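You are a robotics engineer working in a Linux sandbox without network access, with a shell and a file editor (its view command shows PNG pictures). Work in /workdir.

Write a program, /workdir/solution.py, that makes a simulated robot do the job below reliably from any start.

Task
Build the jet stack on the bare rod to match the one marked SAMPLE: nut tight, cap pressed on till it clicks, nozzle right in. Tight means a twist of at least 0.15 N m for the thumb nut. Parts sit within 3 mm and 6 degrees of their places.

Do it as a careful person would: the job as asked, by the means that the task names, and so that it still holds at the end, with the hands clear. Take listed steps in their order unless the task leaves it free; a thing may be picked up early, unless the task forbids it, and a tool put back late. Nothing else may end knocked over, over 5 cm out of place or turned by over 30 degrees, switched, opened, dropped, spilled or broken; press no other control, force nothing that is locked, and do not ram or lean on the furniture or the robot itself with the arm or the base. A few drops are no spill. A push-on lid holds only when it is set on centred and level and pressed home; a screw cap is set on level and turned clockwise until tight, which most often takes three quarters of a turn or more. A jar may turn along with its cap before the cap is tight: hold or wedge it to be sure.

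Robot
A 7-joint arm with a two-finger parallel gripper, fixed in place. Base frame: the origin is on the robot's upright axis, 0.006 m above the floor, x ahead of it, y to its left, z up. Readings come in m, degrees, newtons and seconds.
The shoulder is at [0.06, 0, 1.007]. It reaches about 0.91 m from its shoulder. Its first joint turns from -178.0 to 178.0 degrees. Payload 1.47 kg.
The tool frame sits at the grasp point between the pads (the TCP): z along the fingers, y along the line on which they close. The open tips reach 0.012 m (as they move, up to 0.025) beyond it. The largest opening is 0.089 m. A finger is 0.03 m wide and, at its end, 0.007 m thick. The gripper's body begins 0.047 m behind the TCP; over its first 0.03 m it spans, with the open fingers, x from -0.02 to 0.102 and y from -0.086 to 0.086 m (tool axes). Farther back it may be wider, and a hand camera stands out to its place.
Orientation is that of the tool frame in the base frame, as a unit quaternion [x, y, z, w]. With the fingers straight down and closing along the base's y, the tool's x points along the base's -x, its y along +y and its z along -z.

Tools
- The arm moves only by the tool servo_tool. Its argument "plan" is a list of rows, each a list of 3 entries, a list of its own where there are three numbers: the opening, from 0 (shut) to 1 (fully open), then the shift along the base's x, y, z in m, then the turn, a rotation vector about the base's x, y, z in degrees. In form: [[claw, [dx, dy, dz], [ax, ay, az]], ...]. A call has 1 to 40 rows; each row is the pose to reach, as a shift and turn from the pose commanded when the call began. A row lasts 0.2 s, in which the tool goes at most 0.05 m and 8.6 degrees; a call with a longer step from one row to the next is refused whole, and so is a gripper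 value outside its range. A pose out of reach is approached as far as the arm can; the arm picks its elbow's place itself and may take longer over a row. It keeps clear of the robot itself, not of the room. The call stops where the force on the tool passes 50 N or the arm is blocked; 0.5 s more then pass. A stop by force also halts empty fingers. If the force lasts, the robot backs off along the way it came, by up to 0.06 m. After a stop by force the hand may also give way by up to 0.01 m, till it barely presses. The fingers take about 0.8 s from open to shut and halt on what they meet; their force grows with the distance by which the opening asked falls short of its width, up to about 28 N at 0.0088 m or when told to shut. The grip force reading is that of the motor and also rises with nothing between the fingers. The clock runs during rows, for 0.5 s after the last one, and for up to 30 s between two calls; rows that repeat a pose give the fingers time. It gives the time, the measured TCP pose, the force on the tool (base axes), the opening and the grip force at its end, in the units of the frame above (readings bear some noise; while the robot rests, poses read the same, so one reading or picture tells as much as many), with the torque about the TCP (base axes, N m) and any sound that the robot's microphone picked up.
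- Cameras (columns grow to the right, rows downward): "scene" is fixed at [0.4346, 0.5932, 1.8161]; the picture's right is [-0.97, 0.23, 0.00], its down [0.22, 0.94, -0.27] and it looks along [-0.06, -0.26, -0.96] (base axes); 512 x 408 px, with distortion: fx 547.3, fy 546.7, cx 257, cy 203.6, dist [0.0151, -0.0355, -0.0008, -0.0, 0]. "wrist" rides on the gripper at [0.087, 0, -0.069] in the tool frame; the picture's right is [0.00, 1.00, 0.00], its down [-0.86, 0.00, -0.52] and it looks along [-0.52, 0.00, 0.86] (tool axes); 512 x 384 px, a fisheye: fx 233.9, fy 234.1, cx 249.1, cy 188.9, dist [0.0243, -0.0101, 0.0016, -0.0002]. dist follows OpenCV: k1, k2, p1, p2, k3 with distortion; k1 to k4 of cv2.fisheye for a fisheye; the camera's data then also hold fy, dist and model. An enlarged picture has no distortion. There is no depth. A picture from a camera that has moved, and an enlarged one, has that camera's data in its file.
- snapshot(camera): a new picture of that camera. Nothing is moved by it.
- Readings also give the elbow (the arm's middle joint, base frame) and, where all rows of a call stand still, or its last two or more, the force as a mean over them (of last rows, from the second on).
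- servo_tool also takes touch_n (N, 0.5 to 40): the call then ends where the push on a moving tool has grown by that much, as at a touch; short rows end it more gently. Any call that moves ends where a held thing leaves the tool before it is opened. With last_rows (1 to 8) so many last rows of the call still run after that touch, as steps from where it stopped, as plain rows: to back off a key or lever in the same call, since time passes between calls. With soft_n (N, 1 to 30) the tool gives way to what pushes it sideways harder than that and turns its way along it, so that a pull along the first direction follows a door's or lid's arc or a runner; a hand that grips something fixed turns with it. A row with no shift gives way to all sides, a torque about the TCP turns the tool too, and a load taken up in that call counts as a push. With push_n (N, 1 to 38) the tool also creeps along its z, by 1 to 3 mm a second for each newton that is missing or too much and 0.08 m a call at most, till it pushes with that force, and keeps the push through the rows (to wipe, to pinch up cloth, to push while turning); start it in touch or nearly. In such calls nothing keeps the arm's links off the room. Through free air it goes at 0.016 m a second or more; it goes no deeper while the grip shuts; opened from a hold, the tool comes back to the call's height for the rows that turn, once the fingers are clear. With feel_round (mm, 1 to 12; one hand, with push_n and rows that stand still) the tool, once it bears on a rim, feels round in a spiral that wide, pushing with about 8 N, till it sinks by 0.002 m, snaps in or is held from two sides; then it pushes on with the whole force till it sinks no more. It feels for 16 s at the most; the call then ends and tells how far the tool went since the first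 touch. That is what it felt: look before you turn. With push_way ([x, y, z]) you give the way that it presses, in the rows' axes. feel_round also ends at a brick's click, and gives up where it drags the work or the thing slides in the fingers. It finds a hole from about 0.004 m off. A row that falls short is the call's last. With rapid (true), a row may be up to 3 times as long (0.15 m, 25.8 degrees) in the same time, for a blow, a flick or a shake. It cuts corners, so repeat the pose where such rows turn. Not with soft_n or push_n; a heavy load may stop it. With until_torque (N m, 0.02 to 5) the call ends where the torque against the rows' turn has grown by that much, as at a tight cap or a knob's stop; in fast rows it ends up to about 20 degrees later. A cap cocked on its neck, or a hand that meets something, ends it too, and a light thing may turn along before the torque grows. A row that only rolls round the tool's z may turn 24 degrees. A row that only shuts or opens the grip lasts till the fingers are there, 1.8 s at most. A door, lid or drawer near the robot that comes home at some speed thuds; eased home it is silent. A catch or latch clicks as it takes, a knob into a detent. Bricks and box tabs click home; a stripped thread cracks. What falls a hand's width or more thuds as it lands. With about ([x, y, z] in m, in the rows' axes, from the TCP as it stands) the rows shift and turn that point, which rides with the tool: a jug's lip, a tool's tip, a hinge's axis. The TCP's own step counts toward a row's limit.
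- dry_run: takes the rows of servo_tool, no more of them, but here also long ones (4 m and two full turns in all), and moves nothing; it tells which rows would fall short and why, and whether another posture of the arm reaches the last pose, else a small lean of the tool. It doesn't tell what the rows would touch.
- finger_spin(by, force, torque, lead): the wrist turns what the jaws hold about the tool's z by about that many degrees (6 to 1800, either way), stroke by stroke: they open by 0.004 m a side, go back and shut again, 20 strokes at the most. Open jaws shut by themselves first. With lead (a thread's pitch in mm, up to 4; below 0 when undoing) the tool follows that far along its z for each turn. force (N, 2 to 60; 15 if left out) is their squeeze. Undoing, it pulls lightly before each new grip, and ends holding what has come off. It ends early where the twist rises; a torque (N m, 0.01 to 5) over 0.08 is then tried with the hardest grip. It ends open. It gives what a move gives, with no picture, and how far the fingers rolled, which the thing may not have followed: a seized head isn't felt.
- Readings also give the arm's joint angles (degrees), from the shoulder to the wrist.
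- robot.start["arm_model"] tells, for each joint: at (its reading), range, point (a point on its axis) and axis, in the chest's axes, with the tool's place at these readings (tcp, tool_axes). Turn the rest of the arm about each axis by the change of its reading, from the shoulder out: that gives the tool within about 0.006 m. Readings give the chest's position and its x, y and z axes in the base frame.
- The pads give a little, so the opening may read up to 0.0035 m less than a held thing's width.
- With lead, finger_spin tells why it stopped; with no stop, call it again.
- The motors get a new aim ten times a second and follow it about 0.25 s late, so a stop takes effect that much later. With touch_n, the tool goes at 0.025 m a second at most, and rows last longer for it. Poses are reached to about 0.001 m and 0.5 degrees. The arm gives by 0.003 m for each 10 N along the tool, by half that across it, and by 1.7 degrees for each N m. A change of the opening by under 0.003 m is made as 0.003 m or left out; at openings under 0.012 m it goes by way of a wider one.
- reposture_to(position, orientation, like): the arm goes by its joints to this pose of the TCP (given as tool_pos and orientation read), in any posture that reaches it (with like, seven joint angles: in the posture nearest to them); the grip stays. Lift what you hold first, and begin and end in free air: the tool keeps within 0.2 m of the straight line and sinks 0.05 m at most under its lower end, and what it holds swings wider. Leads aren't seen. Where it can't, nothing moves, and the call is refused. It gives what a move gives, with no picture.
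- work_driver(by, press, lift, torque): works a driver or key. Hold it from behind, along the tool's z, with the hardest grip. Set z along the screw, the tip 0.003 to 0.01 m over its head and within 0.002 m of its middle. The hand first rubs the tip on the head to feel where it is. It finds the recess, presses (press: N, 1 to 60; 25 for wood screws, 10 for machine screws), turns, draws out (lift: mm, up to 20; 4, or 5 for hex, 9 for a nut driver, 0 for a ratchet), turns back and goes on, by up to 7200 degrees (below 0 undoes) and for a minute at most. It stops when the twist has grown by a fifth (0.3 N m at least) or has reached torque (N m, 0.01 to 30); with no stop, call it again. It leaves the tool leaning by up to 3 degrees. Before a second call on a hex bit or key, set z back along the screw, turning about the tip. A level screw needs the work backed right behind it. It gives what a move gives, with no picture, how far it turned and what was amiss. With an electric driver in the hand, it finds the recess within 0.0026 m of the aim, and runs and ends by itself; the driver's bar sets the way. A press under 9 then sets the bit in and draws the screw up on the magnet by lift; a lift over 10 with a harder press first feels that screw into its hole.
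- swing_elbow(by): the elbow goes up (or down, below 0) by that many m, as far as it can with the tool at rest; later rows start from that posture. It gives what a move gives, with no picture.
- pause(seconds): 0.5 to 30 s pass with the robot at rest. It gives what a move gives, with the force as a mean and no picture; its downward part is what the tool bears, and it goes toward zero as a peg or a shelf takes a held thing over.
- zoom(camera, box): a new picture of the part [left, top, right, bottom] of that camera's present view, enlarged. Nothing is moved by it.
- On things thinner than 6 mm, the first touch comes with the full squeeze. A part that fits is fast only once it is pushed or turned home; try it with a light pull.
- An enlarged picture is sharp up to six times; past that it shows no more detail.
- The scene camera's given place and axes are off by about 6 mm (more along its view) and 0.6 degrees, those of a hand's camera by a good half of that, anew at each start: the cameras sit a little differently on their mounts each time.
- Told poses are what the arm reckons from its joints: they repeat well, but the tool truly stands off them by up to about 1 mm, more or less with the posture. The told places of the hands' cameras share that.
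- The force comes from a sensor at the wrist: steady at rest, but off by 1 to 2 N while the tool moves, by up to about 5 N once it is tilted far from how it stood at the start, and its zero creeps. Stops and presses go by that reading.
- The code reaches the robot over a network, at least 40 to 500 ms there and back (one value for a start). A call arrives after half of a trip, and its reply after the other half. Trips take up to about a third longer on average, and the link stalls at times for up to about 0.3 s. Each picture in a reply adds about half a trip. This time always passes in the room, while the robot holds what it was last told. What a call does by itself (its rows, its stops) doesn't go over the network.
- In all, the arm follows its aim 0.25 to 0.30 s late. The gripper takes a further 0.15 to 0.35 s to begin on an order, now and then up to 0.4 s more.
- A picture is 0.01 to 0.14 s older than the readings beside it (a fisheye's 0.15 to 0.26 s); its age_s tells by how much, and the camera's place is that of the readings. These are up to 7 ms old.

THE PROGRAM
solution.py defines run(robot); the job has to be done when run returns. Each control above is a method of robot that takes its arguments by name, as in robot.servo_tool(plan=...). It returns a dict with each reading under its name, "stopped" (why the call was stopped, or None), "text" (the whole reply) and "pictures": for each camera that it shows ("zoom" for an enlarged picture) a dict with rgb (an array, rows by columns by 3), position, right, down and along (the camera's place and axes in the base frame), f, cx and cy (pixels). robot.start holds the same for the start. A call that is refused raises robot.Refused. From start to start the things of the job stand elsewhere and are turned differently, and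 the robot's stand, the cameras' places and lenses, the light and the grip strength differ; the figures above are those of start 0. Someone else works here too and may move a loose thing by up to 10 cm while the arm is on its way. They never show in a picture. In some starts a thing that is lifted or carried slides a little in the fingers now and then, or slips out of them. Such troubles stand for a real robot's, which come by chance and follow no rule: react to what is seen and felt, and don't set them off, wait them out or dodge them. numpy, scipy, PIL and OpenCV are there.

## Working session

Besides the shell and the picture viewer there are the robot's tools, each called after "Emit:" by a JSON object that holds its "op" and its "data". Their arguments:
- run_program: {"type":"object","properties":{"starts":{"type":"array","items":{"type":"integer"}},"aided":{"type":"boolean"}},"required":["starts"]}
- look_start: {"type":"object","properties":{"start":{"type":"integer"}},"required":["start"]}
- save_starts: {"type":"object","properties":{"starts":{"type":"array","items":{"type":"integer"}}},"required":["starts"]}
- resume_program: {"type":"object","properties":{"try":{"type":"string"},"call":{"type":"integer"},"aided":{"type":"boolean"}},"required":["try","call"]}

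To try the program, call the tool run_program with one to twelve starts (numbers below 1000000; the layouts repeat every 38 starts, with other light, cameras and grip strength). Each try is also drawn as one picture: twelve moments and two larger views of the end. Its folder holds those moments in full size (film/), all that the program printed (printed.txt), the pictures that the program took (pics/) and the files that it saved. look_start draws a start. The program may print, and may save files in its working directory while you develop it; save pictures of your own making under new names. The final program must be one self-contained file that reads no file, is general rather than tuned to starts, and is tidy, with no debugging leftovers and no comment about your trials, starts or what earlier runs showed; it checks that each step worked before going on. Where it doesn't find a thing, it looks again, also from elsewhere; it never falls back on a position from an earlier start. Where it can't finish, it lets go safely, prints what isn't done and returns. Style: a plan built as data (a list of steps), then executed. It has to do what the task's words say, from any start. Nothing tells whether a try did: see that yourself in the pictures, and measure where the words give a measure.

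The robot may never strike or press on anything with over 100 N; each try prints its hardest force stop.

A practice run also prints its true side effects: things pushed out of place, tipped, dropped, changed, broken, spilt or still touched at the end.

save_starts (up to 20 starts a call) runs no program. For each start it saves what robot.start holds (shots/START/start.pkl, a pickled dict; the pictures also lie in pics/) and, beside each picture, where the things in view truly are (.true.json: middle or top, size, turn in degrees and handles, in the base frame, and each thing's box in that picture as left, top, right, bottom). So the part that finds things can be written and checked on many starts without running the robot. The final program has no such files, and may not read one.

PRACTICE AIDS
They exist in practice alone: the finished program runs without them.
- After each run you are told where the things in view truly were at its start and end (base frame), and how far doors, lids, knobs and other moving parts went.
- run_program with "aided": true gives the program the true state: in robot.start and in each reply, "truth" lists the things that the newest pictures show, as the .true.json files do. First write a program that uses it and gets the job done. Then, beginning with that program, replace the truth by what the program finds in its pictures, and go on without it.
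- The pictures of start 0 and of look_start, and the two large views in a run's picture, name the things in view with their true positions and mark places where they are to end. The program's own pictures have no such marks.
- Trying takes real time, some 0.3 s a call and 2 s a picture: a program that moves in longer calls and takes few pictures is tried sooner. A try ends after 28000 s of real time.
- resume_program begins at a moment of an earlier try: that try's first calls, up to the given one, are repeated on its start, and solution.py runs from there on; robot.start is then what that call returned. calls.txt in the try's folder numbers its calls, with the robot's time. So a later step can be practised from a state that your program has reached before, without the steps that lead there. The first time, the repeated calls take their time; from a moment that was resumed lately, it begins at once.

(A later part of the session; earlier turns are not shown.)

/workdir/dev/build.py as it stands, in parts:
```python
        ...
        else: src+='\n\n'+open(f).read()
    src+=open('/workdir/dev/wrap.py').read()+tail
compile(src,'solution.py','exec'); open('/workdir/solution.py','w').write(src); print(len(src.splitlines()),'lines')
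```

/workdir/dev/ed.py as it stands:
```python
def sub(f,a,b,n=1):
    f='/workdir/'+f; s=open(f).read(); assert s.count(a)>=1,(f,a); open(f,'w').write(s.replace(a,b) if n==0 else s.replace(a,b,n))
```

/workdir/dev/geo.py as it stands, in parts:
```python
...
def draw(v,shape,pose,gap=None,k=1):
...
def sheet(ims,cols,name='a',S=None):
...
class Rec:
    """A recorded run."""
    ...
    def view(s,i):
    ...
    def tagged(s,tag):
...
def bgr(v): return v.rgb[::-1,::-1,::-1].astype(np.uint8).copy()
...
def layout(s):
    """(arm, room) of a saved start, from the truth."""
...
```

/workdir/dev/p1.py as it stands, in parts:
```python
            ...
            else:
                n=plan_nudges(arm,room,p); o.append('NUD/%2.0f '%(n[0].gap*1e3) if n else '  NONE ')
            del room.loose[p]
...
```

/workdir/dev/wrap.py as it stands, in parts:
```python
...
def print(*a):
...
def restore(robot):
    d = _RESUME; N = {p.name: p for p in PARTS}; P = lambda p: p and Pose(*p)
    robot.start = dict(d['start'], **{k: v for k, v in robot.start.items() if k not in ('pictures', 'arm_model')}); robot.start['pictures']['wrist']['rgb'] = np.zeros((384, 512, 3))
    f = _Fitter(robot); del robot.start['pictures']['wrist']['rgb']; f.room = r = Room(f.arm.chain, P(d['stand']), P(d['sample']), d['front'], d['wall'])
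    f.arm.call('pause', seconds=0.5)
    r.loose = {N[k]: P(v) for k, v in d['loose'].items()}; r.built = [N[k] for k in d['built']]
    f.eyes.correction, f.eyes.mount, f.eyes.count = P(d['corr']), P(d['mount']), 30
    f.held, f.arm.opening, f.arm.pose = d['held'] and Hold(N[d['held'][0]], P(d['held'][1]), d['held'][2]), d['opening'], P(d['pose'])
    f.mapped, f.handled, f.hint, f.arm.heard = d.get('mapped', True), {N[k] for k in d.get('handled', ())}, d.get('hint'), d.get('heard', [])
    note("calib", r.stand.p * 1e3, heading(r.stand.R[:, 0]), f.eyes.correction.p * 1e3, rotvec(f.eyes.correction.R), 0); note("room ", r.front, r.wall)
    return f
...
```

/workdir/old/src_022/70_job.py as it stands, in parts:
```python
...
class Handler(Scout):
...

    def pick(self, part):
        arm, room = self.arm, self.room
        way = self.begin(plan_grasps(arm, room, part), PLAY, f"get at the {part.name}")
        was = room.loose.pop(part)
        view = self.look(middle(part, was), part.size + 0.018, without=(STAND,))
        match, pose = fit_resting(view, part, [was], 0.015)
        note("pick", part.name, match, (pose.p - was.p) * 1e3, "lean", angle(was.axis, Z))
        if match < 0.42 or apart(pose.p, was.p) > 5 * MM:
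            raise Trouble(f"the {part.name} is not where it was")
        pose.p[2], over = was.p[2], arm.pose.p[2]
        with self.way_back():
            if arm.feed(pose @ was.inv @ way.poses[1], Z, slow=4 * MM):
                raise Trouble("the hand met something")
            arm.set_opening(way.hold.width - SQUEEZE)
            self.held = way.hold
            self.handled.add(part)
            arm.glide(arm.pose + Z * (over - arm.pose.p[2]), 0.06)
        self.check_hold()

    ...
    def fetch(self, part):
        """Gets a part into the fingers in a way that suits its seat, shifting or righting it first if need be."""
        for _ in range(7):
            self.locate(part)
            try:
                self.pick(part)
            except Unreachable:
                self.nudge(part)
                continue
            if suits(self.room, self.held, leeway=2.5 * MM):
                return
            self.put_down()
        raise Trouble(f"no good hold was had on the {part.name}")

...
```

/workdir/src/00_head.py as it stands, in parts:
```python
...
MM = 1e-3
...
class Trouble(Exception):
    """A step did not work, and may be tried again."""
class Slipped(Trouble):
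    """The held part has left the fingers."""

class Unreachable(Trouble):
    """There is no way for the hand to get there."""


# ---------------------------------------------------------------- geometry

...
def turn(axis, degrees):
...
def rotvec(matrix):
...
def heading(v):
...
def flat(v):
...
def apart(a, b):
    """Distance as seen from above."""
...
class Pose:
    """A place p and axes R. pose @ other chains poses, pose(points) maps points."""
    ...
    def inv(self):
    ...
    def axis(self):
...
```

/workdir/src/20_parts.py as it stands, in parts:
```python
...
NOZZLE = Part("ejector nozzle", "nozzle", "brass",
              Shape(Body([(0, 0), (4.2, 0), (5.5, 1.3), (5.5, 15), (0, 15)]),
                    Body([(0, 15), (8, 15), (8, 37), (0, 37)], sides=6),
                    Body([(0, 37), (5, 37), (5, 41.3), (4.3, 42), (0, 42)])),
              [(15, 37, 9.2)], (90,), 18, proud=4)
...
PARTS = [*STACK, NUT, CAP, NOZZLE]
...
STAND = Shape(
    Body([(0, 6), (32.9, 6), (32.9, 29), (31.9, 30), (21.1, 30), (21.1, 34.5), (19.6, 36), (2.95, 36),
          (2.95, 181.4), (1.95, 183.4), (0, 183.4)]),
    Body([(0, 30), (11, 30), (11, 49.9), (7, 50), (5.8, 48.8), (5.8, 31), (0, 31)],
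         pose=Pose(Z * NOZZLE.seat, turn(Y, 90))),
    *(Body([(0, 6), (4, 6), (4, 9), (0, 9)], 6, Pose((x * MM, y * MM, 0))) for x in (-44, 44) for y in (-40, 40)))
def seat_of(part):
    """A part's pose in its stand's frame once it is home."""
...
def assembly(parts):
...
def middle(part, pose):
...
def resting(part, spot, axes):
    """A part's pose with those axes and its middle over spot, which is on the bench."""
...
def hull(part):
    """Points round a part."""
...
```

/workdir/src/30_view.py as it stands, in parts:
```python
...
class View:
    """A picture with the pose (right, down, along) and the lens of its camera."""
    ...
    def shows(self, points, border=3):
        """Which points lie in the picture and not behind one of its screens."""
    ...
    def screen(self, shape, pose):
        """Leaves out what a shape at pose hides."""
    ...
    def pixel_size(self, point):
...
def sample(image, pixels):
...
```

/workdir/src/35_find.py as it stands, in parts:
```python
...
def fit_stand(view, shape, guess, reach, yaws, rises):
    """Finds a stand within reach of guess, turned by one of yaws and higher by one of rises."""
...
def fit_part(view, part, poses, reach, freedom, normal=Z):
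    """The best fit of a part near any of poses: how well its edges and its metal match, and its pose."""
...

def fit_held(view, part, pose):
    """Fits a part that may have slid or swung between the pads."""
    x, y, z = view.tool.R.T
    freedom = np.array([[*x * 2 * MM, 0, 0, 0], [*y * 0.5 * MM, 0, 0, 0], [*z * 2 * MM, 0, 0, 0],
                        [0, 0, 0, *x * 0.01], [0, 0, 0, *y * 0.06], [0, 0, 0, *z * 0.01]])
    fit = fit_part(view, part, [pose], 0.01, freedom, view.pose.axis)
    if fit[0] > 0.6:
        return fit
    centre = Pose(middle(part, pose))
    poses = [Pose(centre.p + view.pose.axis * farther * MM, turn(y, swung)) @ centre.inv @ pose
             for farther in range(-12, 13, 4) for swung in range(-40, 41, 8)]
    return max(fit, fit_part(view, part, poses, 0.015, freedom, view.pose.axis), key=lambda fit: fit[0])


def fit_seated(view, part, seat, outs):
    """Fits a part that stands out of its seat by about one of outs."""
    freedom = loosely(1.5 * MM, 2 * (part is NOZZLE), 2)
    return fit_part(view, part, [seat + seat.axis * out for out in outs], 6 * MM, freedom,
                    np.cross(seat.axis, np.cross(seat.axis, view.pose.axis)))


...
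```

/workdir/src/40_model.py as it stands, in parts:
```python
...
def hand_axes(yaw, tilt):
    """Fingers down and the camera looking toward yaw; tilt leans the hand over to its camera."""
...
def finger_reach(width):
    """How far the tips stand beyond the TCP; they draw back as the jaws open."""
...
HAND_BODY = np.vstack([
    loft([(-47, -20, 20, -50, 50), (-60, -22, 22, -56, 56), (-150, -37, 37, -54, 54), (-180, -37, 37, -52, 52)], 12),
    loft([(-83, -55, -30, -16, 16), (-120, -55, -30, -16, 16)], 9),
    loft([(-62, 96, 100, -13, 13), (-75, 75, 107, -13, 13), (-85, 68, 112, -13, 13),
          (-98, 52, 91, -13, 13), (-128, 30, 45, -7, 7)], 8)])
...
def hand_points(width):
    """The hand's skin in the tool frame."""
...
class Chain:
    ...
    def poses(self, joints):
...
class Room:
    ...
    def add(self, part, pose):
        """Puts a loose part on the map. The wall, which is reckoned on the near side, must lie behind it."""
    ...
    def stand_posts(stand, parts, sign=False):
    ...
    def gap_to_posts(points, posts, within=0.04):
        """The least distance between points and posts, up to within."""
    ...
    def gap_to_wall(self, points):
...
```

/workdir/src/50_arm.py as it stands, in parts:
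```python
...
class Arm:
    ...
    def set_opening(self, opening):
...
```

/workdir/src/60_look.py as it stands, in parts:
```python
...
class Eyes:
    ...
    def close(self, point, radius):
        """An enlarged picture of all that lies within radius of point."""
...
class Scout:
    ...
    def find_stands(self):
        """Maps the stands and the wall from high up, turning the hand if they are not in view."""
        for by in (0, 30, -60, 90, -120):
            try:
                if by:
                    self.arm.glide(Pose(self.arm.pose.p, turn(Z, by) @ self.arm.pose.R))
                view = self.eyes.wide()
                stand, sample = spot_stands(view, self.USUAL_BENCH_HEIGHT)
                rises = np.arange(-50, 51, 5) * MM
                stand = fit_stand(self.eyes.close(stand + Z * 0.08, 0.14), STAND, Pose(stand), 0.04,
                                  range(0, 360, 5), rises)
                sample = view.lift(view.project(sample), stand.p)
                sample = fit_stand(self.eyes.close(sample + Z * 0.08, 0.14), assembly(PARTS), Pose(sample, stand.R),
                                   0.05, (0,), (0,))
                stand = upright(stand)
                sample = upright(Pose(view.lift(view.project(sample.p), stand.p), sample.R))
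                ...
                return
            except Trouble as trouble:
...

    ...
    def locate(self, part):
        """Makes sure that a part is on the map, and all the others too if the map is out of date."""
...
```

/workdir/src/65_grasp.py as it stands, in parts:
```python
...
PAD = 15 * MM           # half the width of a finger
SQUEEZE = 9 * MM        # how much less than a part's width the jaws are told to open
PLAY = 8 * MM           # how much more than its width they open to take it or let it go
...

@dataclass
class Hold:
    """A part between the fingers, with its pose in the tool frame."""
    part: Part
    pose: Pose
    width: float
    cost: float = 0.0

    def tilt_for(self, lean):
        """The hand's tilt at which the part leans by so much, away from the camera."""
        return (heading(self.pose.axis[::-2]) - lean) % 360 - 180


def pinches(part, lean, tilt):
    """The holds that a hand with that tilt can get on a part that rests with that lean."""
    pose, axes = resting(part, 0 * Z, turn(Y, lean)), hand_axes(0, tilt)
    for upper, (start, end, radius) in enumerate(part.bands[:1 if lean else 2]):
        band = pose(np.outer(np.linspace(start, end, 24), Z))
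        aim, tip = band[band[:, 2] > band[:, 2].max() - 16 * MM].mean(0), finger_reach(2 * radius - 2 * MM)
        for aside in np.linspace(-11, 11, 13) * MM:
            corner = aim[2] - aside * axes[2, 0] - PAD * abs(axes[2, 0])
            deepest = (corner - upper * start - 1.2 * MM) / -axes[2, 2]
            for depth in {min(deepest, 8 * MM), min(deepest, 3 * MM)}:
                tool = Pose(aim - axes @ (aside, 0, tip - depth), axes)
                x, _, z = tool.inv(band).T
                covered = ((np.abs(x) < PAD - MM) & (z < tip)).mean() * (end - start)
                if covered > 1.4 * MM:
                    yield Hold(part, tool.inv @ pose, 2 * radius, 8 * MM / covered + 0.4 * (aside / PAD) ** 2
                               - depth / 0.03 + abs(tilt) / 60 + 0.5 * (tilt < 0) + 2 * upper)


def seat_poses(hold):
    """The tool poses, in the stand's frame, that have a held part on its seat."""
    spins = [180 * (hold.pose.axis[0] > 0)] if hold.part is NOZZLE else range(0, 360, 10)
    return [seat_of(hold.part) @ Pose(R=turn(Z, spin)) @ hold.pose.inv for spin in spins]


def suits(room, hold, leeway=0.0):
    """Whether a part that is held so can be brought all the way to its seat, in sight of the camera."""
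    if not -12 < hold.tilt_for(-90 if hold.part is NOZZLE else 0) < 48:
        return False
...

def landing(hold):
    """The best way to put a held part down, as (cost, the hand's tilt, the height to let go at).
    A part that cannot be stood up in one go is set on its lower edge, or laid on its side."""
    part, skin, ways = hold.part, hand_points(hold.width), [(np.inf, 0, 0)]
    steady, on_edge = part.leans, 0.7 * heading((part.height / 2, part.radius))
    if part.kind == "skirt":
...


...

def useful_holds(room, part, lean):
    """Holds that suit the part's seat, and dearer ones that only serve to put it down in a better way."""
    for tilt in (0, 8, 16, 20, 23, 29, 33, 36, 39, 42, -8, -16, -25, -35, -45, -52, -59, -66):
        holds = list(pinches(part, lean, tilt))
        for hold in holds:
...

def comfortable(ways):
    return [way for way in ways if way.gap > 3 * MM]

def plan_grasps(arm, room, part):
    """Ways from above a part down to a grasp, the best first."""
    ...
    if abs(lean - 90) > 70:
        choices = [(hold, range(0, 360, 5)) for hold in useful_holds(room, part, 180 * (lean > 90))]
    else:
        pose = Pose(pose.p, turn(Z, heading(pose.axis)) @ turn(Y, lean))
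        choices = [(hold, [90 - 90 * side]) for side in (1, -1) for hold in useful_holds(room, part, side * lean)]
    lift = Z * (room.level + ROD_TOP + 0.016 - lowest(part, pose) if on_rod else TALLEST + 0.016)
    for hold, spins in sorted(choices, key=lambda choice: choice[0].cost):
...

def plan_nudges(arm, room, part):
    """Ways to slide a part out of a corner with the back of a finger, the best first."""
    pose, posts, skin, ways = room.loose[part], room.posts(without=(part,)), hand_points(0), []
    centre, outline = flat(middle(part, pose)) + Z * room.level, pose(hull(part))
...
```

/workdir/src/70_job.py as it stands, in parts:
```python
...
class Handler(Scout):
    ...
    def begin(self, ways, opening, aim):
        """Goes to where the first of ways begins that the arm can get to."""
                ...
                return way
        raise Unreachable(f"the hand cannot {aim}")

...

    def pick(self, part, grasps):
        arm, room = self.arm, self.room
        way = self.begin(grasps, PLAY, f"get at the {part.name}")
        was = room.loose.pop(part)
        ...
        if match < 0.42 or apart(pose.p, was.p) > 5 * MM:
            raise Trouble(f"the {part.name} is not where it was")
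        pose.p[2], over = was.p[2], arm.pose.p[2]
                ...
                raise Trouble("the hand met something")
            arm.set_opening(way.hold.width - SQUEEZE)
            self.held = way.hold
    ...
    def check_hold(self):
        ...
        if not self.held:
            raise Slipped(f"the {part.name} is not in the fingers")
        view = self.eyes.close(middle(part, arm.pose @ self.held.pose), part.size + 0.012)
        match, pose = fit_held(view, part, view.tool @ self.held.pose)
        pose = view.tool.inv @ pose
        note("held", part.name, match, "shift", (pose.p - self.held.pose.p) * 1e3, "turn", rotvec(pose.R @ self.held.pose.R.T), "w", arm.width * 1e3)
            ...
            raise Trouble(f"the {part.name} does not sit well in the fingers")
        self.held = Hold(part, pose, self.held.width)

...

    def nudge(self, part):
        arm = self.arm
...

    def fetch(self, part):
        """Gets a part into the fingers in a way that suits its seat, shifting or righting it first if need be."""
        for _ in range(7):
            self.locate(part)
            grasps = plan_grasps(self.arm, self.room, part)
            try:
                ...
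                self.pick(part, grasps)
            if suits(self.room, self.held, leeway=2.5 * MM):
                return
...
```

View /workdir/view/a.png

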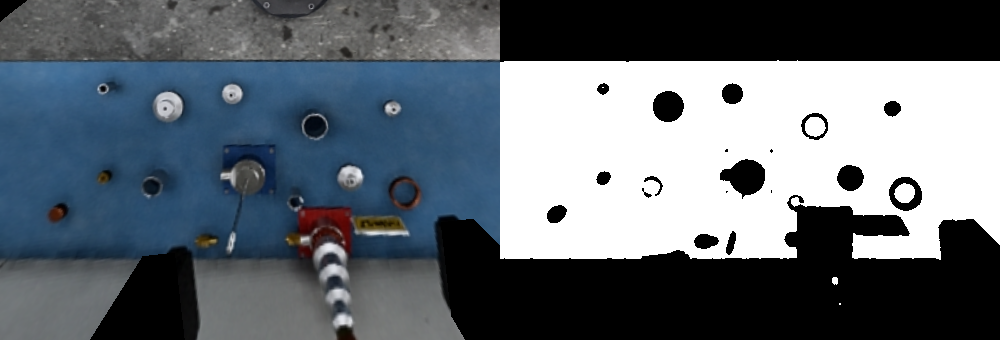

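```bash
cd /workdir && cat > /tmp/e.py <<'EOF'
exec(open('/workdir/dev/ed.py').read())
sub('src/60_look.py','''                rises = np.arange(-50, 51, 5) * MM
                stand = fit_stand(self.eyes.close(stand + Z * 0.08, 0.14), STAND, Pose(stand), 0.04,
                                  range(0, 360, 5), rises)
''','''                facing_robot = Pose(stand, turn(Z, heading(stand) - 90))
                stand = fit_stand(self.eyes.close(stand + Z * 0.08, 0.14), STAND, facing_robot, 0.04,
                                  range(-60, 61, 4), np.arange(-50, 51, 5) * MM)
''')
s=open('/workdir/src/65_grasp.py').read()
a=s.index('@dataclass\nclass Hold'); b=s.index('def landing(hold)')
s=s[:a]+'''@dataclass
class Hold:
    """A part between the fingers, with its pose in the tool frame and the hand's tilt when it was taken."""
    part: Part
    pose: Pose
    width: float
    tilt: float
    cost: float

    @property
    def endwise(self):
        return abs(self.pose.axis[1]) > 0.7

    def tilt_for(self, lean):
        """The hand's tilt at which the part leans by so much, away from the camera."""
        return (heading(self.pose.axis[::-2]) - lean) % 360 - 180


def pinch_lines(part, axis):
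    """Where the pads can bear on a resting part, as lines (from, to, the width there, the lowest the tips may go)."""
    if abs(axis[1]) > 0.7:
        face = X * min(part.section[part.section[:, 1] == end, 0].max() for end in (0, part.height))
        return [(Z * part.height / 2 - face, Z * part.height / 2 + face, part.height, 0)]
    return [(Z * start, Z * end, 2 * radius, start * upper)
            for upper, (start, end, radius) in enumerate(part.bands[:2 if axis[2] == 1 else 1])]


def pinches(part, axes, tilt):
    """The holds that a hand with that tilt, looking along x, can get on a part that rests with those axes."""
    pose, hand = resting(part, 0 * Z, axes), hand_axes(0, tilt)
    for start, end, width, floor in pinch_lines(part, pose.axis):
        line = pose(np.linspace(start, end, 24))
        aim, tip = line[line[:, 2] > line[:, 2].max() - 16 * MM].mean(0), finger_reach(width - 2 * MM)
        for aside in np.linspace(-11, 11, 13) * MM:
            corner = aim[2] - aside * hand[2, 0] - PAD * abs(hand[2, 0])
            deepest = (corner - floor - 1.2 * MM) / -hand[2, 2]
            for depth in {min(deepest, 8 * MM), min(deepest, 3 * MM)}:
                tool = Pose(aim - hand @ (aside, 0, tip - depth), hand)
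                x, _, z = tool.inv(line).T
                covered = ((np.abs(x) < PAD - MM) & (z < tip)).mean() * np.linalg.norm(end - start)
                if covered > 1.4 * MM:
                    yield Hold(part, tool.inv @ pose, width, tilt, 8 * MM / covered + 0.4 * (aside / PAD) ** 2
                               - depth / 0.03 + abs(tilt) / 60 + 0.5 * (tilt < 0) + 2 * (floor > 0))


def seat_poses(hold):
    """The tool poses, in the stand's frame, that have a held part on its seat."""
    spins = [-heading(hold.pose.inv.axis)] if hold.part is NOZZLE else range(0, 360, 10)
    return [seat_of(hold.part) @ Pose(R=turn(Z, spin)) @ hold.pose.inv for spin in spins]


def suits(room, hold, leeway=0.0):
    """Whether a part that is held so can be brought all the way to its seat, in sight of the camera."""
    if hold.endwise or not -12 < hold.tilt_for(-90 if hold.part is NOZZLE else 0) < 48:
        return False
    tool, posts = seat_poses(hold)[0] + seat_of(hold.part).axis * leeway, room.stand_posts(Pose(), room.built)
    return (min(room.gap_to_posts(tool(HAND_BODY), posts), tool(HAND_BODY)[:, 2].min()) > 7 * MM - leeway
            and room.gap_to_posts(tool(hand_points(hold.width)), posts) > 0.2 * MM)


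'''+s[b:]
open('/workdir/src/65_grasp.py','w').write(s)
sub('src/65_grasp.py','''    part, skin, ways = hold.part, hand_points(hold.width), [(np.inf, 0, 0)]
''','''    if hold.endwise:
        return 5, hold.tilt, 0
    part, skin, ways = hold.part, hand_points(hold.width), [(np.inf, 0, 0)]
''')
sub('src/65_grasp.py','def useful_holds(room, part, lean):','def useful_holds(room, part, axes):')
sub('src/65_grasp.py','list(pinches(part, lean, tilt))','list(pinches(part, axes, tilt))')
sub('src/65_grasp.py','useful_holds(room, part, 180 * (lean > 90))]','useful_holds(room, part, turn(Y, 180 * (lean > 90)))]')
sub('src/65_grasp.py','''        choices = [(hold, [90 - 90 * side]) for side in (1, -1) for hold in useful_holds(room, part, side * lean)]
''','''        choices = [(hold, [0]) for yaw in range(0, 360, 90 if abs(lean - 90) < 10 else 180)
                   for hold in useful_holds(room, part, turn(Z, yaw) @ turn(Y, lean))]
''')
sub('src/70_job.py','self.held = Hold(part, pose, self.held.width)','self.held.pose = pose')
sub('src/35_find.py','''def fit_held(view''','''def rolled(part, poses):
    """Adds the ways in which the nozzle's flats can be turned."""
    return [pose @ Pose(R=turn(Z, roll)) for pose in poses for roll in range(0, 60 if part is NOZZLE else 1, 10)]


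def fit_held(view''')
sub('src/35_find.py','[0, 0, 0, *x * 0.01], [0, 0, 0, *y * 0.06], [0, 0, 0, *z * 0.01]])','[0, 0, 0, *x * 0.01], [0, 0, 0, *y * 0.06], [0, 0, 0, *z * 0.01], [0, 0, 0, *pose.axis * 0.06]])')
sub('src/35_find.py','fit_part(view, part, [pose], 0.01,','fit_part(view, part, rolled(part, [pose]), 0.01,')
sub('src/35_find.py','[seat + seat.axis * out for out in outs], 6','rolled(part, [seat + seat.axis * out for out in outs]), 6')
sub('dev/wrap.py',"P(d['held'][1]), d['held'][2])","P(d['held'][1]), d['held'][2], 0, 0)")
EOF
python /tmp/e.py; cat > /tmp/t.py <<'EOF'
exec(open('/workdir/dev/geo.py').read())
print([round((heading(r.stand.R[:,1])-heading(r.stand.p)+180)%360-180) for a,r in map(layout,range(38))])
r=Rec('025_start19'); part=NOZZLE; seat=r.stand@seat_of(part); ims=[]
for tag in ('seated ej','on stand ej'):
  for i,l in r.tagged(tag)[:2]:
    v=r.view(i); v.screen(assembly(PARTS[:-1]),r.stand); m,p=fit_seated(v,part,seat,np.arange(0,31,6)*MM); print(tag,m,seat.inv(p.p)*1e3,rotvec((seat.inv@p).R)); ims.append(draw(v,part.shape,p))
sheet(ims,3,S=420)
EOF
python /tmp/t.py; OMP_NUM_THREADS=1 python dev/p1.py 10 11 19 27 28 9 13
```

```text
[33, 16, 8, 6, 16, 7, 14, 0, 16, 0, 9, 1, 0, 5, 9, 20, 11, 14, 6, -1, 13, -25, 1, 4, 8, 15, 2, 29, 6, 13, 0, 18, 15, -24, 8, 11, 7, 5]
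seated ej 0.6991985997367257 [-0.79 -0.23  1.32] [-0.11  2.69 32.43]
on stand ej 0.6999985176785443 [ 0.27 -0.09  0.17] [ 0.67  1.95 32.43]
on stand ej 0.6561064045876893 [-0.69 -0.71  1.58] [ 0.4   2.28 32.51]
10  33/33   39/13   39/13   23/40   33/26   16/ 8    8/40    0/40    0/40    8/40   23/40   16/ 9L t8
11  33/32   39/13   39/13   23/33   33/26   29/40    0/22    0/40    0/40    0/40    0/40   20/13L t7
19  33/21   39/13   39/13   23/40   33/26   29/13    0/40   16/22    0/40    0/40   16/40  -25/36L t16
27  33/33   39/13    0/19L  23/32   33/26   29/39    0/40    8/40    0/40    0/40    0/40   20/ 5L t8
28  33/33   39/13   39/13   23/40   20/ 8L  29/40    0/28    0/40   20/13    0/40   16/40   23/29L t9
 9  33/33   39/13   39/13   23/40   33/26   29/40   20/ 9    0/36    0/10    8/40    0/40  -66/ 8L t12
13  33/28   39/13   20/ 6L  23/40   33/26   29/33    0/40    0/40   20/18    0/40    0/40   39/ 5L t16
```

View /workdir/view/a.png

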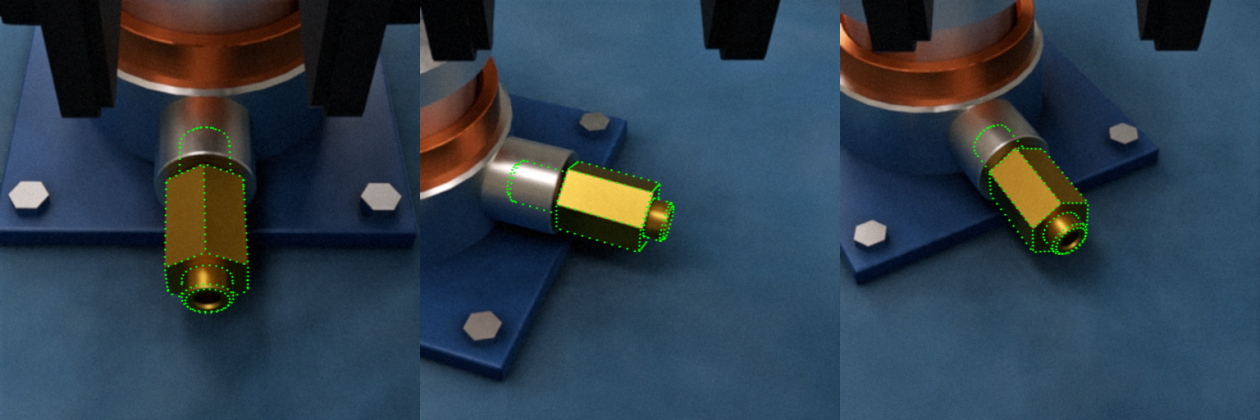

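```bash
cd /workdir && cat > /tmp/t.py <<'EOF'
exec(open('/workdir/dev/geo.py').read())
part=NOZZLE; ims=[]
for d in sorted(glob.glob('/workdir/runs/02[25]_*')):
    r=Rec(os.path.basename(d)); T=r.tagged('on stand ej')
    if not T: continue
    seat=r.stand@seat_of(part); v=r.view(T[-1][0]); v.screen(assembly(PARTS[:-1]),r.stand); m,p=fit_seated(v,part,seat,[0]); print(d[-11:],round(m,2),seat.inv(p.p)*1e3,rotvec((seat.inv@p).R))
r=Rec('025_start12'); i=r.tagged('pick narrowest skirt')[0][0]; v=r.view(i); ims=[bgr(v),draw(v,assembly(PARTS),r.room.sample)]
i=r.tagged('held narrowest skirt')[0][0]; ims.append(bgr(r.view(i)))
sheet(ims,3,S=480)
EOF
python /tmp/t.py;  W=170 dev/lg 025_start12 'STEP put the narrowest skirt' | head -18
```

```text
/022_start1 0.66 [ 0.16 -0.15  0.58] [0.2  3.32 0.87]
022_start13 0.73 [-0.73 -0.22  0.57] [ 0.45  3.16 -0.41]
/022_start2 0.69 [-0.58  0.31  0.67] [0.16 2.93 0.22]
/022_start3 0.64 [-0.75 -0.52  1.01] [ 0.68  2.63 -0.49]
/022_start4 0.65 [ 0.04 -0.09  0.33] [ 0.1   3.07 -1.04]
/022_start5 0.67 [-0.62  0.    0.67] [1.52 2.34 1.38]
/022_start6 0.74 [-0.52 -0.08  0.48] [ 0.37  3.27 -1.63]
/022_start7 0.71 [-1.15 -0.54  1.5 ] [ 0.51  2.54 -0.39]
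/022_start8 0.74 [-0.64 -0.04  0.37] [ 0.92  3.23 -1.47]
/022_start9 0.75 [-0.8  -0.48  1.01] [ 0.45  2.65 -0.22]
025_start11 0.66 [-0.36  0.28  0.78] [ 0.53  3.14 -1.82]
025_start12 0.66 [-0.16 -0.17  0.88] [ 0.42  3.3  -2.03]
025_start19 0.66 [-0.66 -0.45  0.86] [ 0.33  2.37 32.53]
025_start28 0.73 [-0.12 -0.12  0.72] [0.43 3.25 0.66]
STEP put the narrowest skirt in its place
MARK 237 237
 #238 {rows: 21, d: [-16.2, 25.5, 31.1]} t 507.6 p [348.3 490.3 987.3] F [-0.2 0.1 0.3] w 38.1 0.0 
 #239 {rows: 26, d: [49.3, 134.8, -135.2]} t 513.8 p [396.9 625.7 851.7] F [-0.3 -0.2 0.2] w 38.1 0.1 
 #240 {touch_n: 8, rows: 2, d: [8.8, 9.2, -36.8]} t 516.6 p [406.5 634.6 814.8] F [-0.5 -0.1 0.4] w 38.1 0.1 
begin get at the narrowest skirt 31.2748 0.0032 23.0
pick narrowest skirt 0.8084 [ 0.66 -0.58 -0.06] lean 0.0
 #243 {rows: 1, d: [0.4, -0.8, 0.0]} t 519.8 p [406.4 634.6 815. ] F [-0.4 -0.1 0.5] w 38.1 0.1 
 #244 {touch_n: 3.0, rows: 13, d: [0.0, 0.0, -47.7]} t 523.4 p [407. 633.7 767.4] F [-0.3 -0.1 0.5] w 38.1 0.1 
 #245 {rows: 1, d: [0.0, 0.0, 0.0]} t 525.5 p [406.9 633.6 767.5] F [-0.2 0. 0.5] w 29.7 20.8 
 #246 {rows: 4, d: [0.0, 0.0, 47.7]} t 527.2 p [406.7 633.4 814.8] F [-0.2 0. 0.1] w 29.7 20.6 
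held narrowest skirt 0.7729 shift [0.27 0.35 0.55] turn [ 0.05 0.07 -0.02] w 29.7
 #249 {touch_n: 8, rows: 1, d: [-8.7, -14.4, 28.8]} t 531.5 p [398.3 619. 843.1] F [-0.2 0.4 0.2] w 29.7 20.6 
 #250 {rows: 8, d: [-52.9, -139.3, 123.5]} t 534.1 p [345.1 479.9 967.5] F [-0.6 -0.3 0.2] w 29.7 20.4 
begin get to the stand 0.0656 0.04 23.0653
stand 0.5387 [ 0.12 -0.17 0.41]
held narrowest skirt 0.7432 shift [-0.36 -0. 0.46] turn [ 0.02 0.09 -0.01] w 29.7
 #254 {rows: 1, d: [-0.2, -0.6, -0.0]} t 538.6 p [345. 479.9 967.4] F [-0.6 -0.4 0.3] w 29.7 20.2 
```

View /workdir/view/a.png

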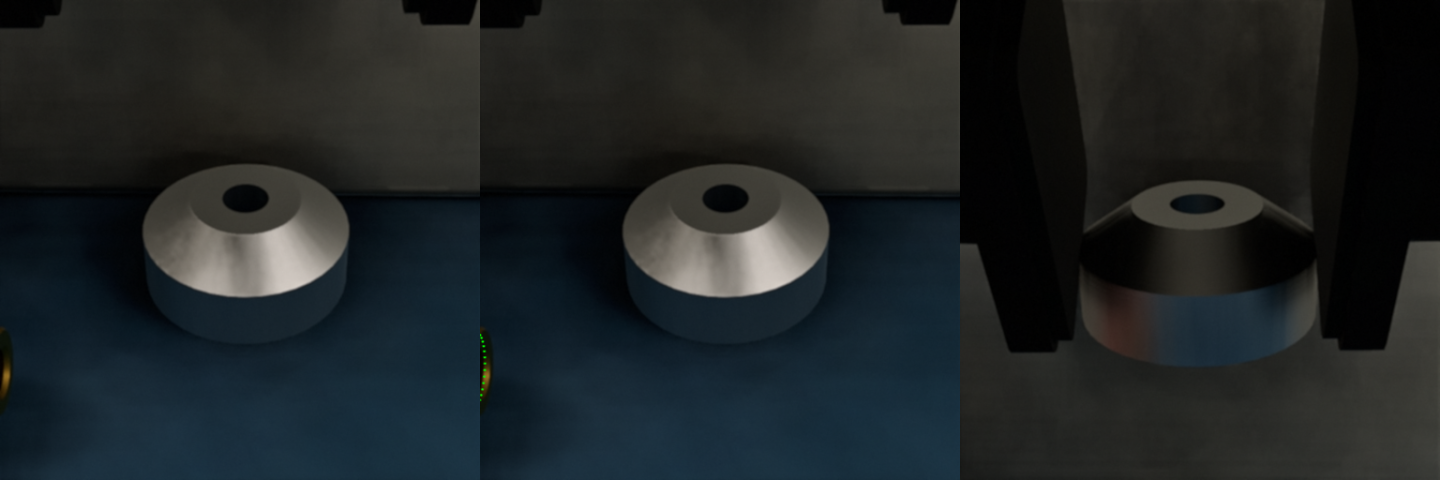

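```bash
cd /workdir && cat > /tmp/t.py <<'EOF'
exec(open('/workdir/dev/geo.py').read())
part=NOZZLE; ims=[]
for d in ('025_start12','025_start27'):
  r=Rec(d); seat=r.room.sample@seat_of(part); C=[]
  for i in r.num:
    if r.rec[i][0]=='zoom' and i>25:
        p=r.rec[i][2]['pictures']['zoom']; v=View(dict(p,rgb=np.zeros((512,512,3))),r.corr)
        if v.shows(seat(np.outer((.015,.042),Z)),25).all(): C.append((v.pixel_size(seat.p),i))
  for _,i in sorted(C)[:2]:
    v=r.view(i); v.screen(assembly(PARTS[:-1]),r.room.sample); m,p=fit_seated(v,part,seat,[0]); print(i,round(m,2),seat.inv(p.p)*1e3,rotvec((seat.inv@p).R)); ims.append(bgr(v))
sheet(ims,4,S=400)
EOF
python /tmp/t.py
```

```text
336 0.0 [0. 0. 0.] [0. 0. 0.]
284 0.28 [  0.89  -1.27 -10.81] [-0.38  0.1  40.11]
293 0.67 [ 0.06 -0.11  0.13] [0.02 0.2  0.81]
317 0.62 [ 0.29 -0.04  0.18] [-0.15  0.28  0.36]
```

View /workdir/view/a.png

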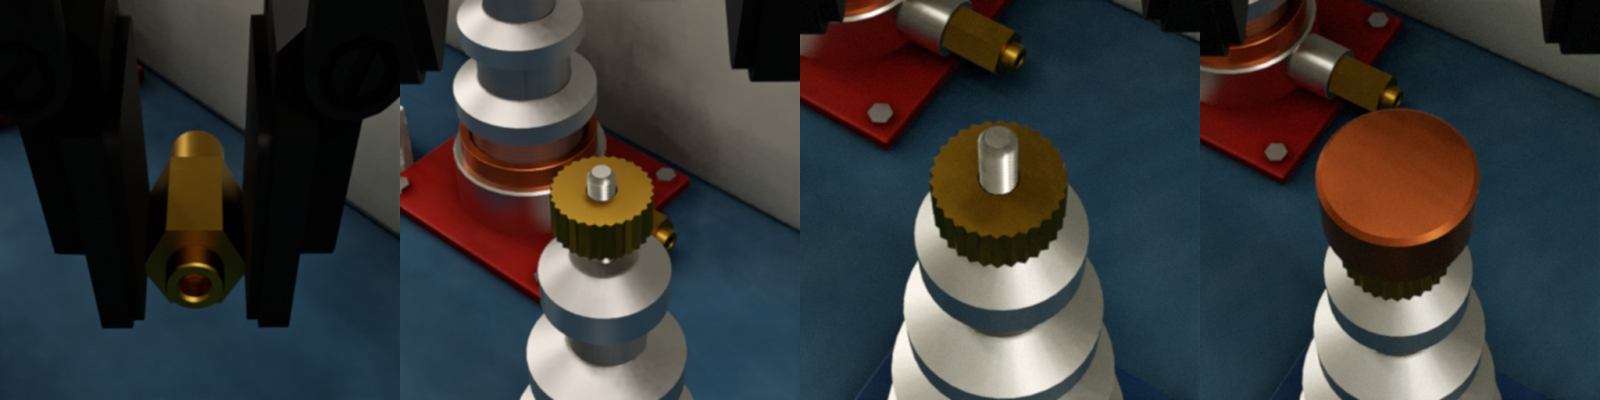

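```bash
cd /workdir && cat > /tmp/e.py <<'EOF'
exec(open('/workdir/dev/ed.py').read())
sub('src/65_grasp.py','''    def tilt_for(self''','''    @property
    def askew(self):
        """Whether this is the nozzle with an edge on top, where the sample has a flat."""
        return self.part is NOZZLE and 8 < heading(self.pose.inv.axis) % 60 < 52

    def tilt_for(self''')
sub('src/70_job.py','''        for _ in range(7):
            self.locate(part)''','''        for tries in range(7):
            self.locate(part)''')
sub('src/70_job.py','if suits(self.room, self.held, leeway=2.5 * MM):','if suits(self.room, self.held, leeway=2.5 * MM) and (tries > 3 or not self.held.askew):')
EOF
python /tmp/e.py; cat > dev/mc.py <<'EOF'
exec(open('/workdir/dev/geo.py').read())
import time
rng=np.random.default_rng(int(sys.argv[1])); t0=time.time(); n=0
while time.time()-t0<float(sys.argv[2]):
    s=rng.integers(38); k=rng.integers(12); p=PARTS[k]; arm,room=layout(s)
    for q in PARTS[:k]: room.loose.pop(q,None); room.built.append(q)
    room.loose.pop(p,None); lean=rng.choice([l for l in p.leans if not(p.kind=='skirt' and l in(142,90))]); yaw=rng.uniform(0,360)
    mode=rng.choice(['wall','stand','any'])
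    x,y=(rng.uniform(-.4,.45),rng.uniform(.13,.2)) if mode=='wall' else rng.uniform(-.1,.1,2) if mode=='stand' else (rng.uniform(-.45,.5),rng.uniform(-.2,.17))
    pose=resting(p,room.stand((x,y,0)),room.stand.R@turn(Z,yaw)@turn(Y,lean)); g=room.gap_to_wall(pose(hull(p)))+3*MM
    if g<0: pose=pose+room.back*g
    if room.gap_to_posts(np.vstack([pose(hull(p)),middle(p,pose)]),room.posts())<=0: continue
    room.add(p,pose); n+=1; w=plan_grasps(arm,room,p)
    if comfortable(w): print('ok',mode,flush=True); continue
    nd=comfortable(plan_nudges(arm,room,p))
    print('BAD',mode,s,p.name,lean,'yaw %.0f'%(yaw%180),(room.stand.inv(middle(p,pose))[:2]*1e3).round(),'reach %.0f'%(apart(pose.p,arm.chain.shoulder)*1e3),'grasp',w and '%.1f'%(w[0].gap*1e3),'nudge',nd and (room.stand.R.T@(nd[0].poses[2].p-nd[0].poses[1].p)*1e3).round()[:2],flush=True)
EOF
(OMP_NUM_THREADS=1 python dev/mc.py 1 500 > /tmp/m0.txt 2>&1 & OMP_NUM_THREADS=1 python dev/mc.py 2 500 > /tmp/m1.txt 2>&1; wait); cat /tmp/m0.txt /tmp/m1.txt | awk '{print $1,$2}' | sort | uniq -c; cat /tmp/m0.txt /tmp/m1.txt | grep -v '^ok' | sort
```

```text
      9 BAD any
      1 BAD stand
     34 BAD wall
    198 ok any
    100 ok stand
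    141 ok wall
BAD any 13 narrowest chimney 90 yaw 168 [233. 155.] reach 731 grasp 1.6 nudge []
BAD any 16 splash ring 90 yaw 123 [-264.  160.] reach 691 grasp 1.3 nudge []
BAD any 26 ejector nozzle 90 yaw 116 [437. 155.] reach 879 grasp [] nudge [ 58. -16.]
BAD any 27 narrow chimney 90 yaw 109 [411. 134.] reach 887 grasp [] nudge [ 52. -30.]
BAD any 32 narrowest chimney 0 yaw 116 [451. 145.] reach 926 grasp [] nudge []
BAD any 33 narrow skirt 180 yaw 68 [-443.  161.] reach 943 grasp [] nudge []
BAD any 37 ejector nozzle 90 yaw 128 [-292.  139.] reach 805 grasp 2.3 nudge [-60.   0.]
BAD any 4 widest skirt 0 yaw 113 [473.  87.] reach 887 grasp [] nudge [ 42. -42.]
BAD any 8 cold cap 90 yaw 29 [-241.  125.] reach 627 grasp 1.0 nudge []
BAD stand 5 ejector nozzle 90 yaw 151 [-71.  65.] reach 521 grasp [] nudge []
BAD wall 0 ejector nozzle 90 yaw 132 [-306.  158.] reach 623 grasp 1.9 nudge [-58. -16.]
BAD wall 0 thumb nut 0 yaw 175 [434. 169.] reach 941 grasp [] nudge []
BAD wall 1 narrow chimney 90 yaw 57 [-269.  162.] reach 592 grasp 2.1 nudge [-60.   0.]
BAD wall 13 wide skirt 180 yaw 124 [-63. 156.] reach 693 grasp [] nudge []
BAD wall 15 ejector nozzle 90 yaw 26 [427. 163.] reach 815 grasp [] nudge [ 58. -16.]
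BAD wall 18 ejector nozzle 90 yaw 36 [  5. 160.] reach 707 grasp [] nudge []
BAD wall 19 narrow skirt 0 yaw 161 [-272.  161.] reach 874 grasp [] nudge []
BAD wall 20 ejector nozzle 90 yaw 134 [-34. 159.] reach 646 grasp 1.4 nudge []
BAD wall 21 cold cap 90 yaw 32 [-246.  144.] reach 790 grasp [] nudge []
BAD wall 21 ejector nozzle 90 yaw 76 [-288.  157.] reach 840 grasp [] nudge [-60.   0.]
BAD wall 22 cold cap 90 yaw 150 [-61. 165.] reach 797 grasp [] nudge []
BAD wall 25 narrowest chimney 0 yaw 33 [-222.  171.] reach 690 grasp 1.5 nudge []
BAD wall 25 narrowest skirt 0 yaw 161 [ 25. 162.] reach 687 grasp 1.4 nudge []
BAD wall 25 narrowest skirt 0 yaw 98 [-280.  165.] reach 697 grasp 2.5 nudge [-60.   0.]
BAD wall 31 ejector nozzle 90 yaw 39 [-347.  160.] reach 690 grasp 2.9 nudge [ 58. -16.]
BAD wall 31 splash ring 90 yaw 103 [118. 169.] reach 720 grasp 1.3 nudge [-60.   0.]
BAD wall 34 wide chimney 90 yaw 130 [387. 157.] reach 789 grasp 2.0 nudge [-60.   0.]
BAD wall 35 narrowest skirt 0 yaw 13 [447. 165.] reach 904 grasp [] nudge []
BAD wall 36 ejector nozzle 90 yaw 86 [-30. 158.] reach 761 grasp [] nudge []
BAD wall 36 narrowest chimney 0 yaw 2 [-81. 149.] reach 732 grasp [] nudge []
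BAD wall 36 thumb nut 90 yaw 67 [-12. 170.] reach 746 grasp [] nudge []
BAD wall 36 wide chimney 90 yaw 175 [-58. 160.] reach 744 grasp [] nudge []
BAD wall 37 narrowest chimney 90 yaw 111 [400. 144.] reach 835 grasp [] nudge [-58. -16.]
BAD wall 37 narrowest chimney 90 yaw 57 [ 98. 165.] reach 776 grasp [] nudge [-58. -16.]
BAD wall 4 narrowest skirt 0 yaw 149 [  6. 165.] reach 739 grasp [] nudge []
BAD wall 6 ejector nozzle 90 yaw 65 [415. 157.] reach 977 grasp [] nudge []
BAD wall 6 narrow chimney 90 yaw 171 [ -3. 141.] reach 784 grasp [] nudge []
BAD wall 6 narrowest skirt 180 yaw 133 [-50. 165.] reach 802 grasp 0.6 nudge []
BAD wall 6 widest chimney 90 yaw 5 [371. 147.] reach 914 grasp [] nudge []
BAD wall 6 widest skirt 0 yaw 1 [-244.  151.] reach 793 grasp 2.3 nudge []
BAD wall 6 widest skirt 180 yaw 50 [392. 151.] reach 938 grasp [] nudge []
BAD wall 7 cold cap 90 yaw 97 [-39. 171.] reach 646 grasp [] nudge []
BAD wall 9 ejector nozzle 90 yaw 171 [-246.  168.] reach 670 grasp [] nudge []
BAD wall 9 widest chimney 0 yaw 32 [-66. 156.] reach 618 grasp 0.2 nudge []
```

```bash
cd /workdir && cat > /tmp/e.py <<'EOF'
exec(open('/workdir/dev/ed.py').read())
s=open('/workdir/src/65_grasp.py').read()
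s=s[:s.index('\n\ndef plan_nudges')]
a=s.index('def comfortable'); b=s.index('def plan_grasps'); s=s[:a]+s[b:]
open('/workdir/src/65_grasp.py','w').write(s)
sub('src/65_grasp.py','''    """A part between the fingers, with its pose in the tool frame and the hand's tilt when it was taken."""
    part: Part
    pose: Pose
    width: float
    tilt: float
    cost: float

    @property
    def endwise(self):
        return abs(self.pose.axis[1]) > 0.7
''','''    """A part between the fingers."""
    part: Part
    pose: Pose          # in the tool frame
    width: float
    tilt: float         # of the hand as it takes the part
    square: bool        # whether the pads bear on its sides; any other hold only serves to move it
    cost: float
''')
sub('src/65_grasp.py','''    if abs(axis[1]) > 0.7:
        face = X * min(part.section[part.section[:, 1] == end, 0].max() for end in (0, part.height))
        return [(Z * part.height / 2 - face, Z * part.height / 2 + face, part.height, 0)]
''','''    if not np.isclose(axis[1], 0):
        face = X * min(part.section[part.section[:, 1] == end, 0].max() for end in (0, part.height))
        width = np.abs(axis[:2]) @ (2 * part.radius, part.height)
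        return [(Z * part.height / 2 - face, Z * part.height / 2 + face, width, 0)]
''')
sub('src/65_grasp.py','''                    yield Hold(part, tool.inv @ pose, width, tilt, 8 * MM / covered + 0.4 * (aside / PAD) ** 2
                               - depth / 0.03 + abs(tilt) / 60 + 0.5 * (tilt < 0) + 2 * (floor > 0))
''','''                    cost = (8 * MM / covered + 0.4 * (aside / PAD) ** 2 - depth / 0.03 + abs(tilt) / 60
                            + 0.5 * (tilt < 0) + 2 * (floor > 0) + 12 * abs(pose.axis[0] * pose.axis[1]))
                    yield Hold(part, tool.inv @ pose, width, tilt, np.isclose(pose.axis[1], 0), cost)
''')
sub('src/65_grasp.py','if hold.endwise or not -12','if not hold.square or not -12')
sub('src/65_grasp.py','    if hold.endwise:\n','    if not hold.square:\n')
sub('src/65_grasp.py','''        choices = [(hold, [0]) for yaw in range(0, 360, 90 if abs(lean - 90) < 10 else 180)
''','''        yaws = [0, 180, 90, 270, *(heading(pose.axis) - heading(room.back) + np.arange(0, 360, 30))]
        choices = [(hold, [0]) for yaw in (yaws if abs(lean - 90) < 10 else yaws[:2])
''')
s=open('/workdir/src/70_job.py').read()
a=s.index('    def nudge('); b=s.index('    def fetch('); s=s[:a]+s[b:]
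a=s.index('            grasps = plan_grasps(self.arm'); b=s.index('            if suits(self.room, self.held, leeway=2.5'); s=s[:a]+'            self.pick(part)\n'+s[b:]
open('/workdir/src/70_job.py','w').write(s)
sub('src/70_job.py','''    def pick(self, part, grasps):
        arm, room = self.arm, self.room
        way = self.begin(grasps, PLAY''','''    def pick(self, part):
        arm, room = self.arm, self.room
        way = self.begin(plan_grasps(arm, room, part), PLAY''')
sub('src/70_job.py','arm.set_opening(way.hold.width - SQUEEZE)','arm.set_opening((way.hold.width if way.hold.square else min(2 * part.radius, part.height)) - SQUEEZE)')
sub('src/70_job.py','''            raise Slipped(f"the {part.name} is not in the fingers")
''','''            raise Slipped(f"the {part.name} is not in the fingers")
        if not self.held.square:
            return
''')
sub('src/70_job.py','raise Unreachable(','raise Trouble(')
sub('src/00_head.py','''class Unreachable(Trouble):
    """There is no way for the hand to get there."""


''','')
sub('dev/wrap.py',"d['held'][2], 0, 0)","d['held'][2], 0, True, 0)")
sub('dev/p1.py',"n=plan_nudges(arm,room,p); o.append('NUD/%2.0f '%(n[0].gap*1e3) if n else '  NONE ')","o.append('  NONE ')")
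sub('dev/mc.py',"if comfortable(w):","if w and w[0].gap>3e-3:")
sub('dev/mc.py',"nd=comfortable(plan_nudges(arm,room,p))","nd=[]")
sub('dev/mc.py',"n+=1; w=","n+=1; t1=time.time(); w=")
sub('dev/mc.py',"'nudge',nd and (room.stand.R.T@(nd[0].poses[2].p-nd[0].poses[1].p)*1e3).round()[:2]","'t%.0f'%(time.time()-t1)")
EOF
python /tmp/e.py; (OMP_NUM_THREADS=1 python dev/mc.py 1 480 > /tmp/m0.txt 2>&1 & OMP_NUM_THREADS=1 python dev/mc.py 2 480 > /tmp/m1.txt 2>&1; wait); cat /tmp/m0.txt /tmp/m1.txt | awk '{print $1,$2}' | sort | uniq -c; cat /tmp/m0.txt /tmp/m1.txt | grep -v '^ok' | sort
```

```text
      4 BAD any
      1 BAD stand
     21 BAD wall
    171 ok any
     86 ok stand
    128 ok wall
BAD any 13 narrowest chimney 90 yaw 168 [233. 155.] reach 731 grasp 1.6 t3
BAD any 32 narrowest chimney 0 yaw 116 [451. 145.] reach 926 grasp [] t12
BAD any 4 widest skirt 0 yaw 113 [473.  87.] reach 887 grasp [] t8
BAD any 8 cold cap 90 yaw 29 [-241.  125.] reach 627 grasp 1.1 t8
BAD stand 5 ejector nozzle 90 yaw 151 [-71.  65.] reach 521 grasp 2.2 t5
BAD wall 0 narrowest skirt 0 yaw 107 [-339.  165.] reach 650 grasp 2.8 t5
BAD wall 0 thumb nut 0 yaw 175 [434. 169.] reach 941 grasp [] t4
BAD wall 13 wide skirt 180 yaw 124 [-63. 156.] reach 693 grasp [] t23
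BAD wall 18 ejector nozzle 90 yaw 36 [  5. 160.] reach 707 grasp 2.2 t3
BAD wall 19 narrow skirt 0 yaw 161 [-272.  161.] reach 874 grasp [] t11
BAD wall 20 ejector nozzle 90 yaw 134 [-34. 159.] reach 646 grasp 1.4 t5
BAD wall 22 cold cap 90 yaw 150 [-61. 165.] reach 797 grasp [] t7
BAD wall 25 narrowest chimney 0 yaw 33 [-222.  171.] reach 690 grasp 1.5 t26
BAD wall 25 narrowest skirt 0 yaw 161 [ 25. 162.] reach 687 grasp 1.4 t5
BAD wall 35 narrowest skirt 0 yaw 13 [447. 165.] reach 904 grasp [] t2
BAD wall 36 thumb nut 90 yaw 67 [-12. 170.] reach 746 grasp [] t5
BAD wall 36 wide chimney 90 yaw 175 [-58. 160.] reach 744 grasp [] t8
BAD wall 4 narrowest skirt 0 yaw 149 [  6. 165.] reach 739 grasp [] t6
BAD wall 4 wide skirt 0 yaw 20 [  1. 156.] reach 729 grasp 1.9 t9
BAD wall 6 ejector nozzle 90 yaw 65 [415. 157.] reach 977 grasp [] t5
BAD wall 6 narrowest skirt 180 yaw 133 [-50. 165.] reach 802 grasp 0.6 t16
BAD wall 6 widest chimney 90 yaw 5 [371. 147.] reach 914 grasp [] t17
BAD wall 6 widest skirt 0 yaw 1 [-244.  151.] reach 793 grasp 2.3 t11
BAD wall 6 widest skirt 180 yaw 50 [392. 151.] reach 938 grasp [] t10
BAD wall 9 ejector nozzle 90 yaw 171 [-246.  168.] reach 670 grasp [] t4
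BAD wall 9 widest chimney 0 yaw 32 [-66. 156.] reach 618 grasp 0.2 t25
```

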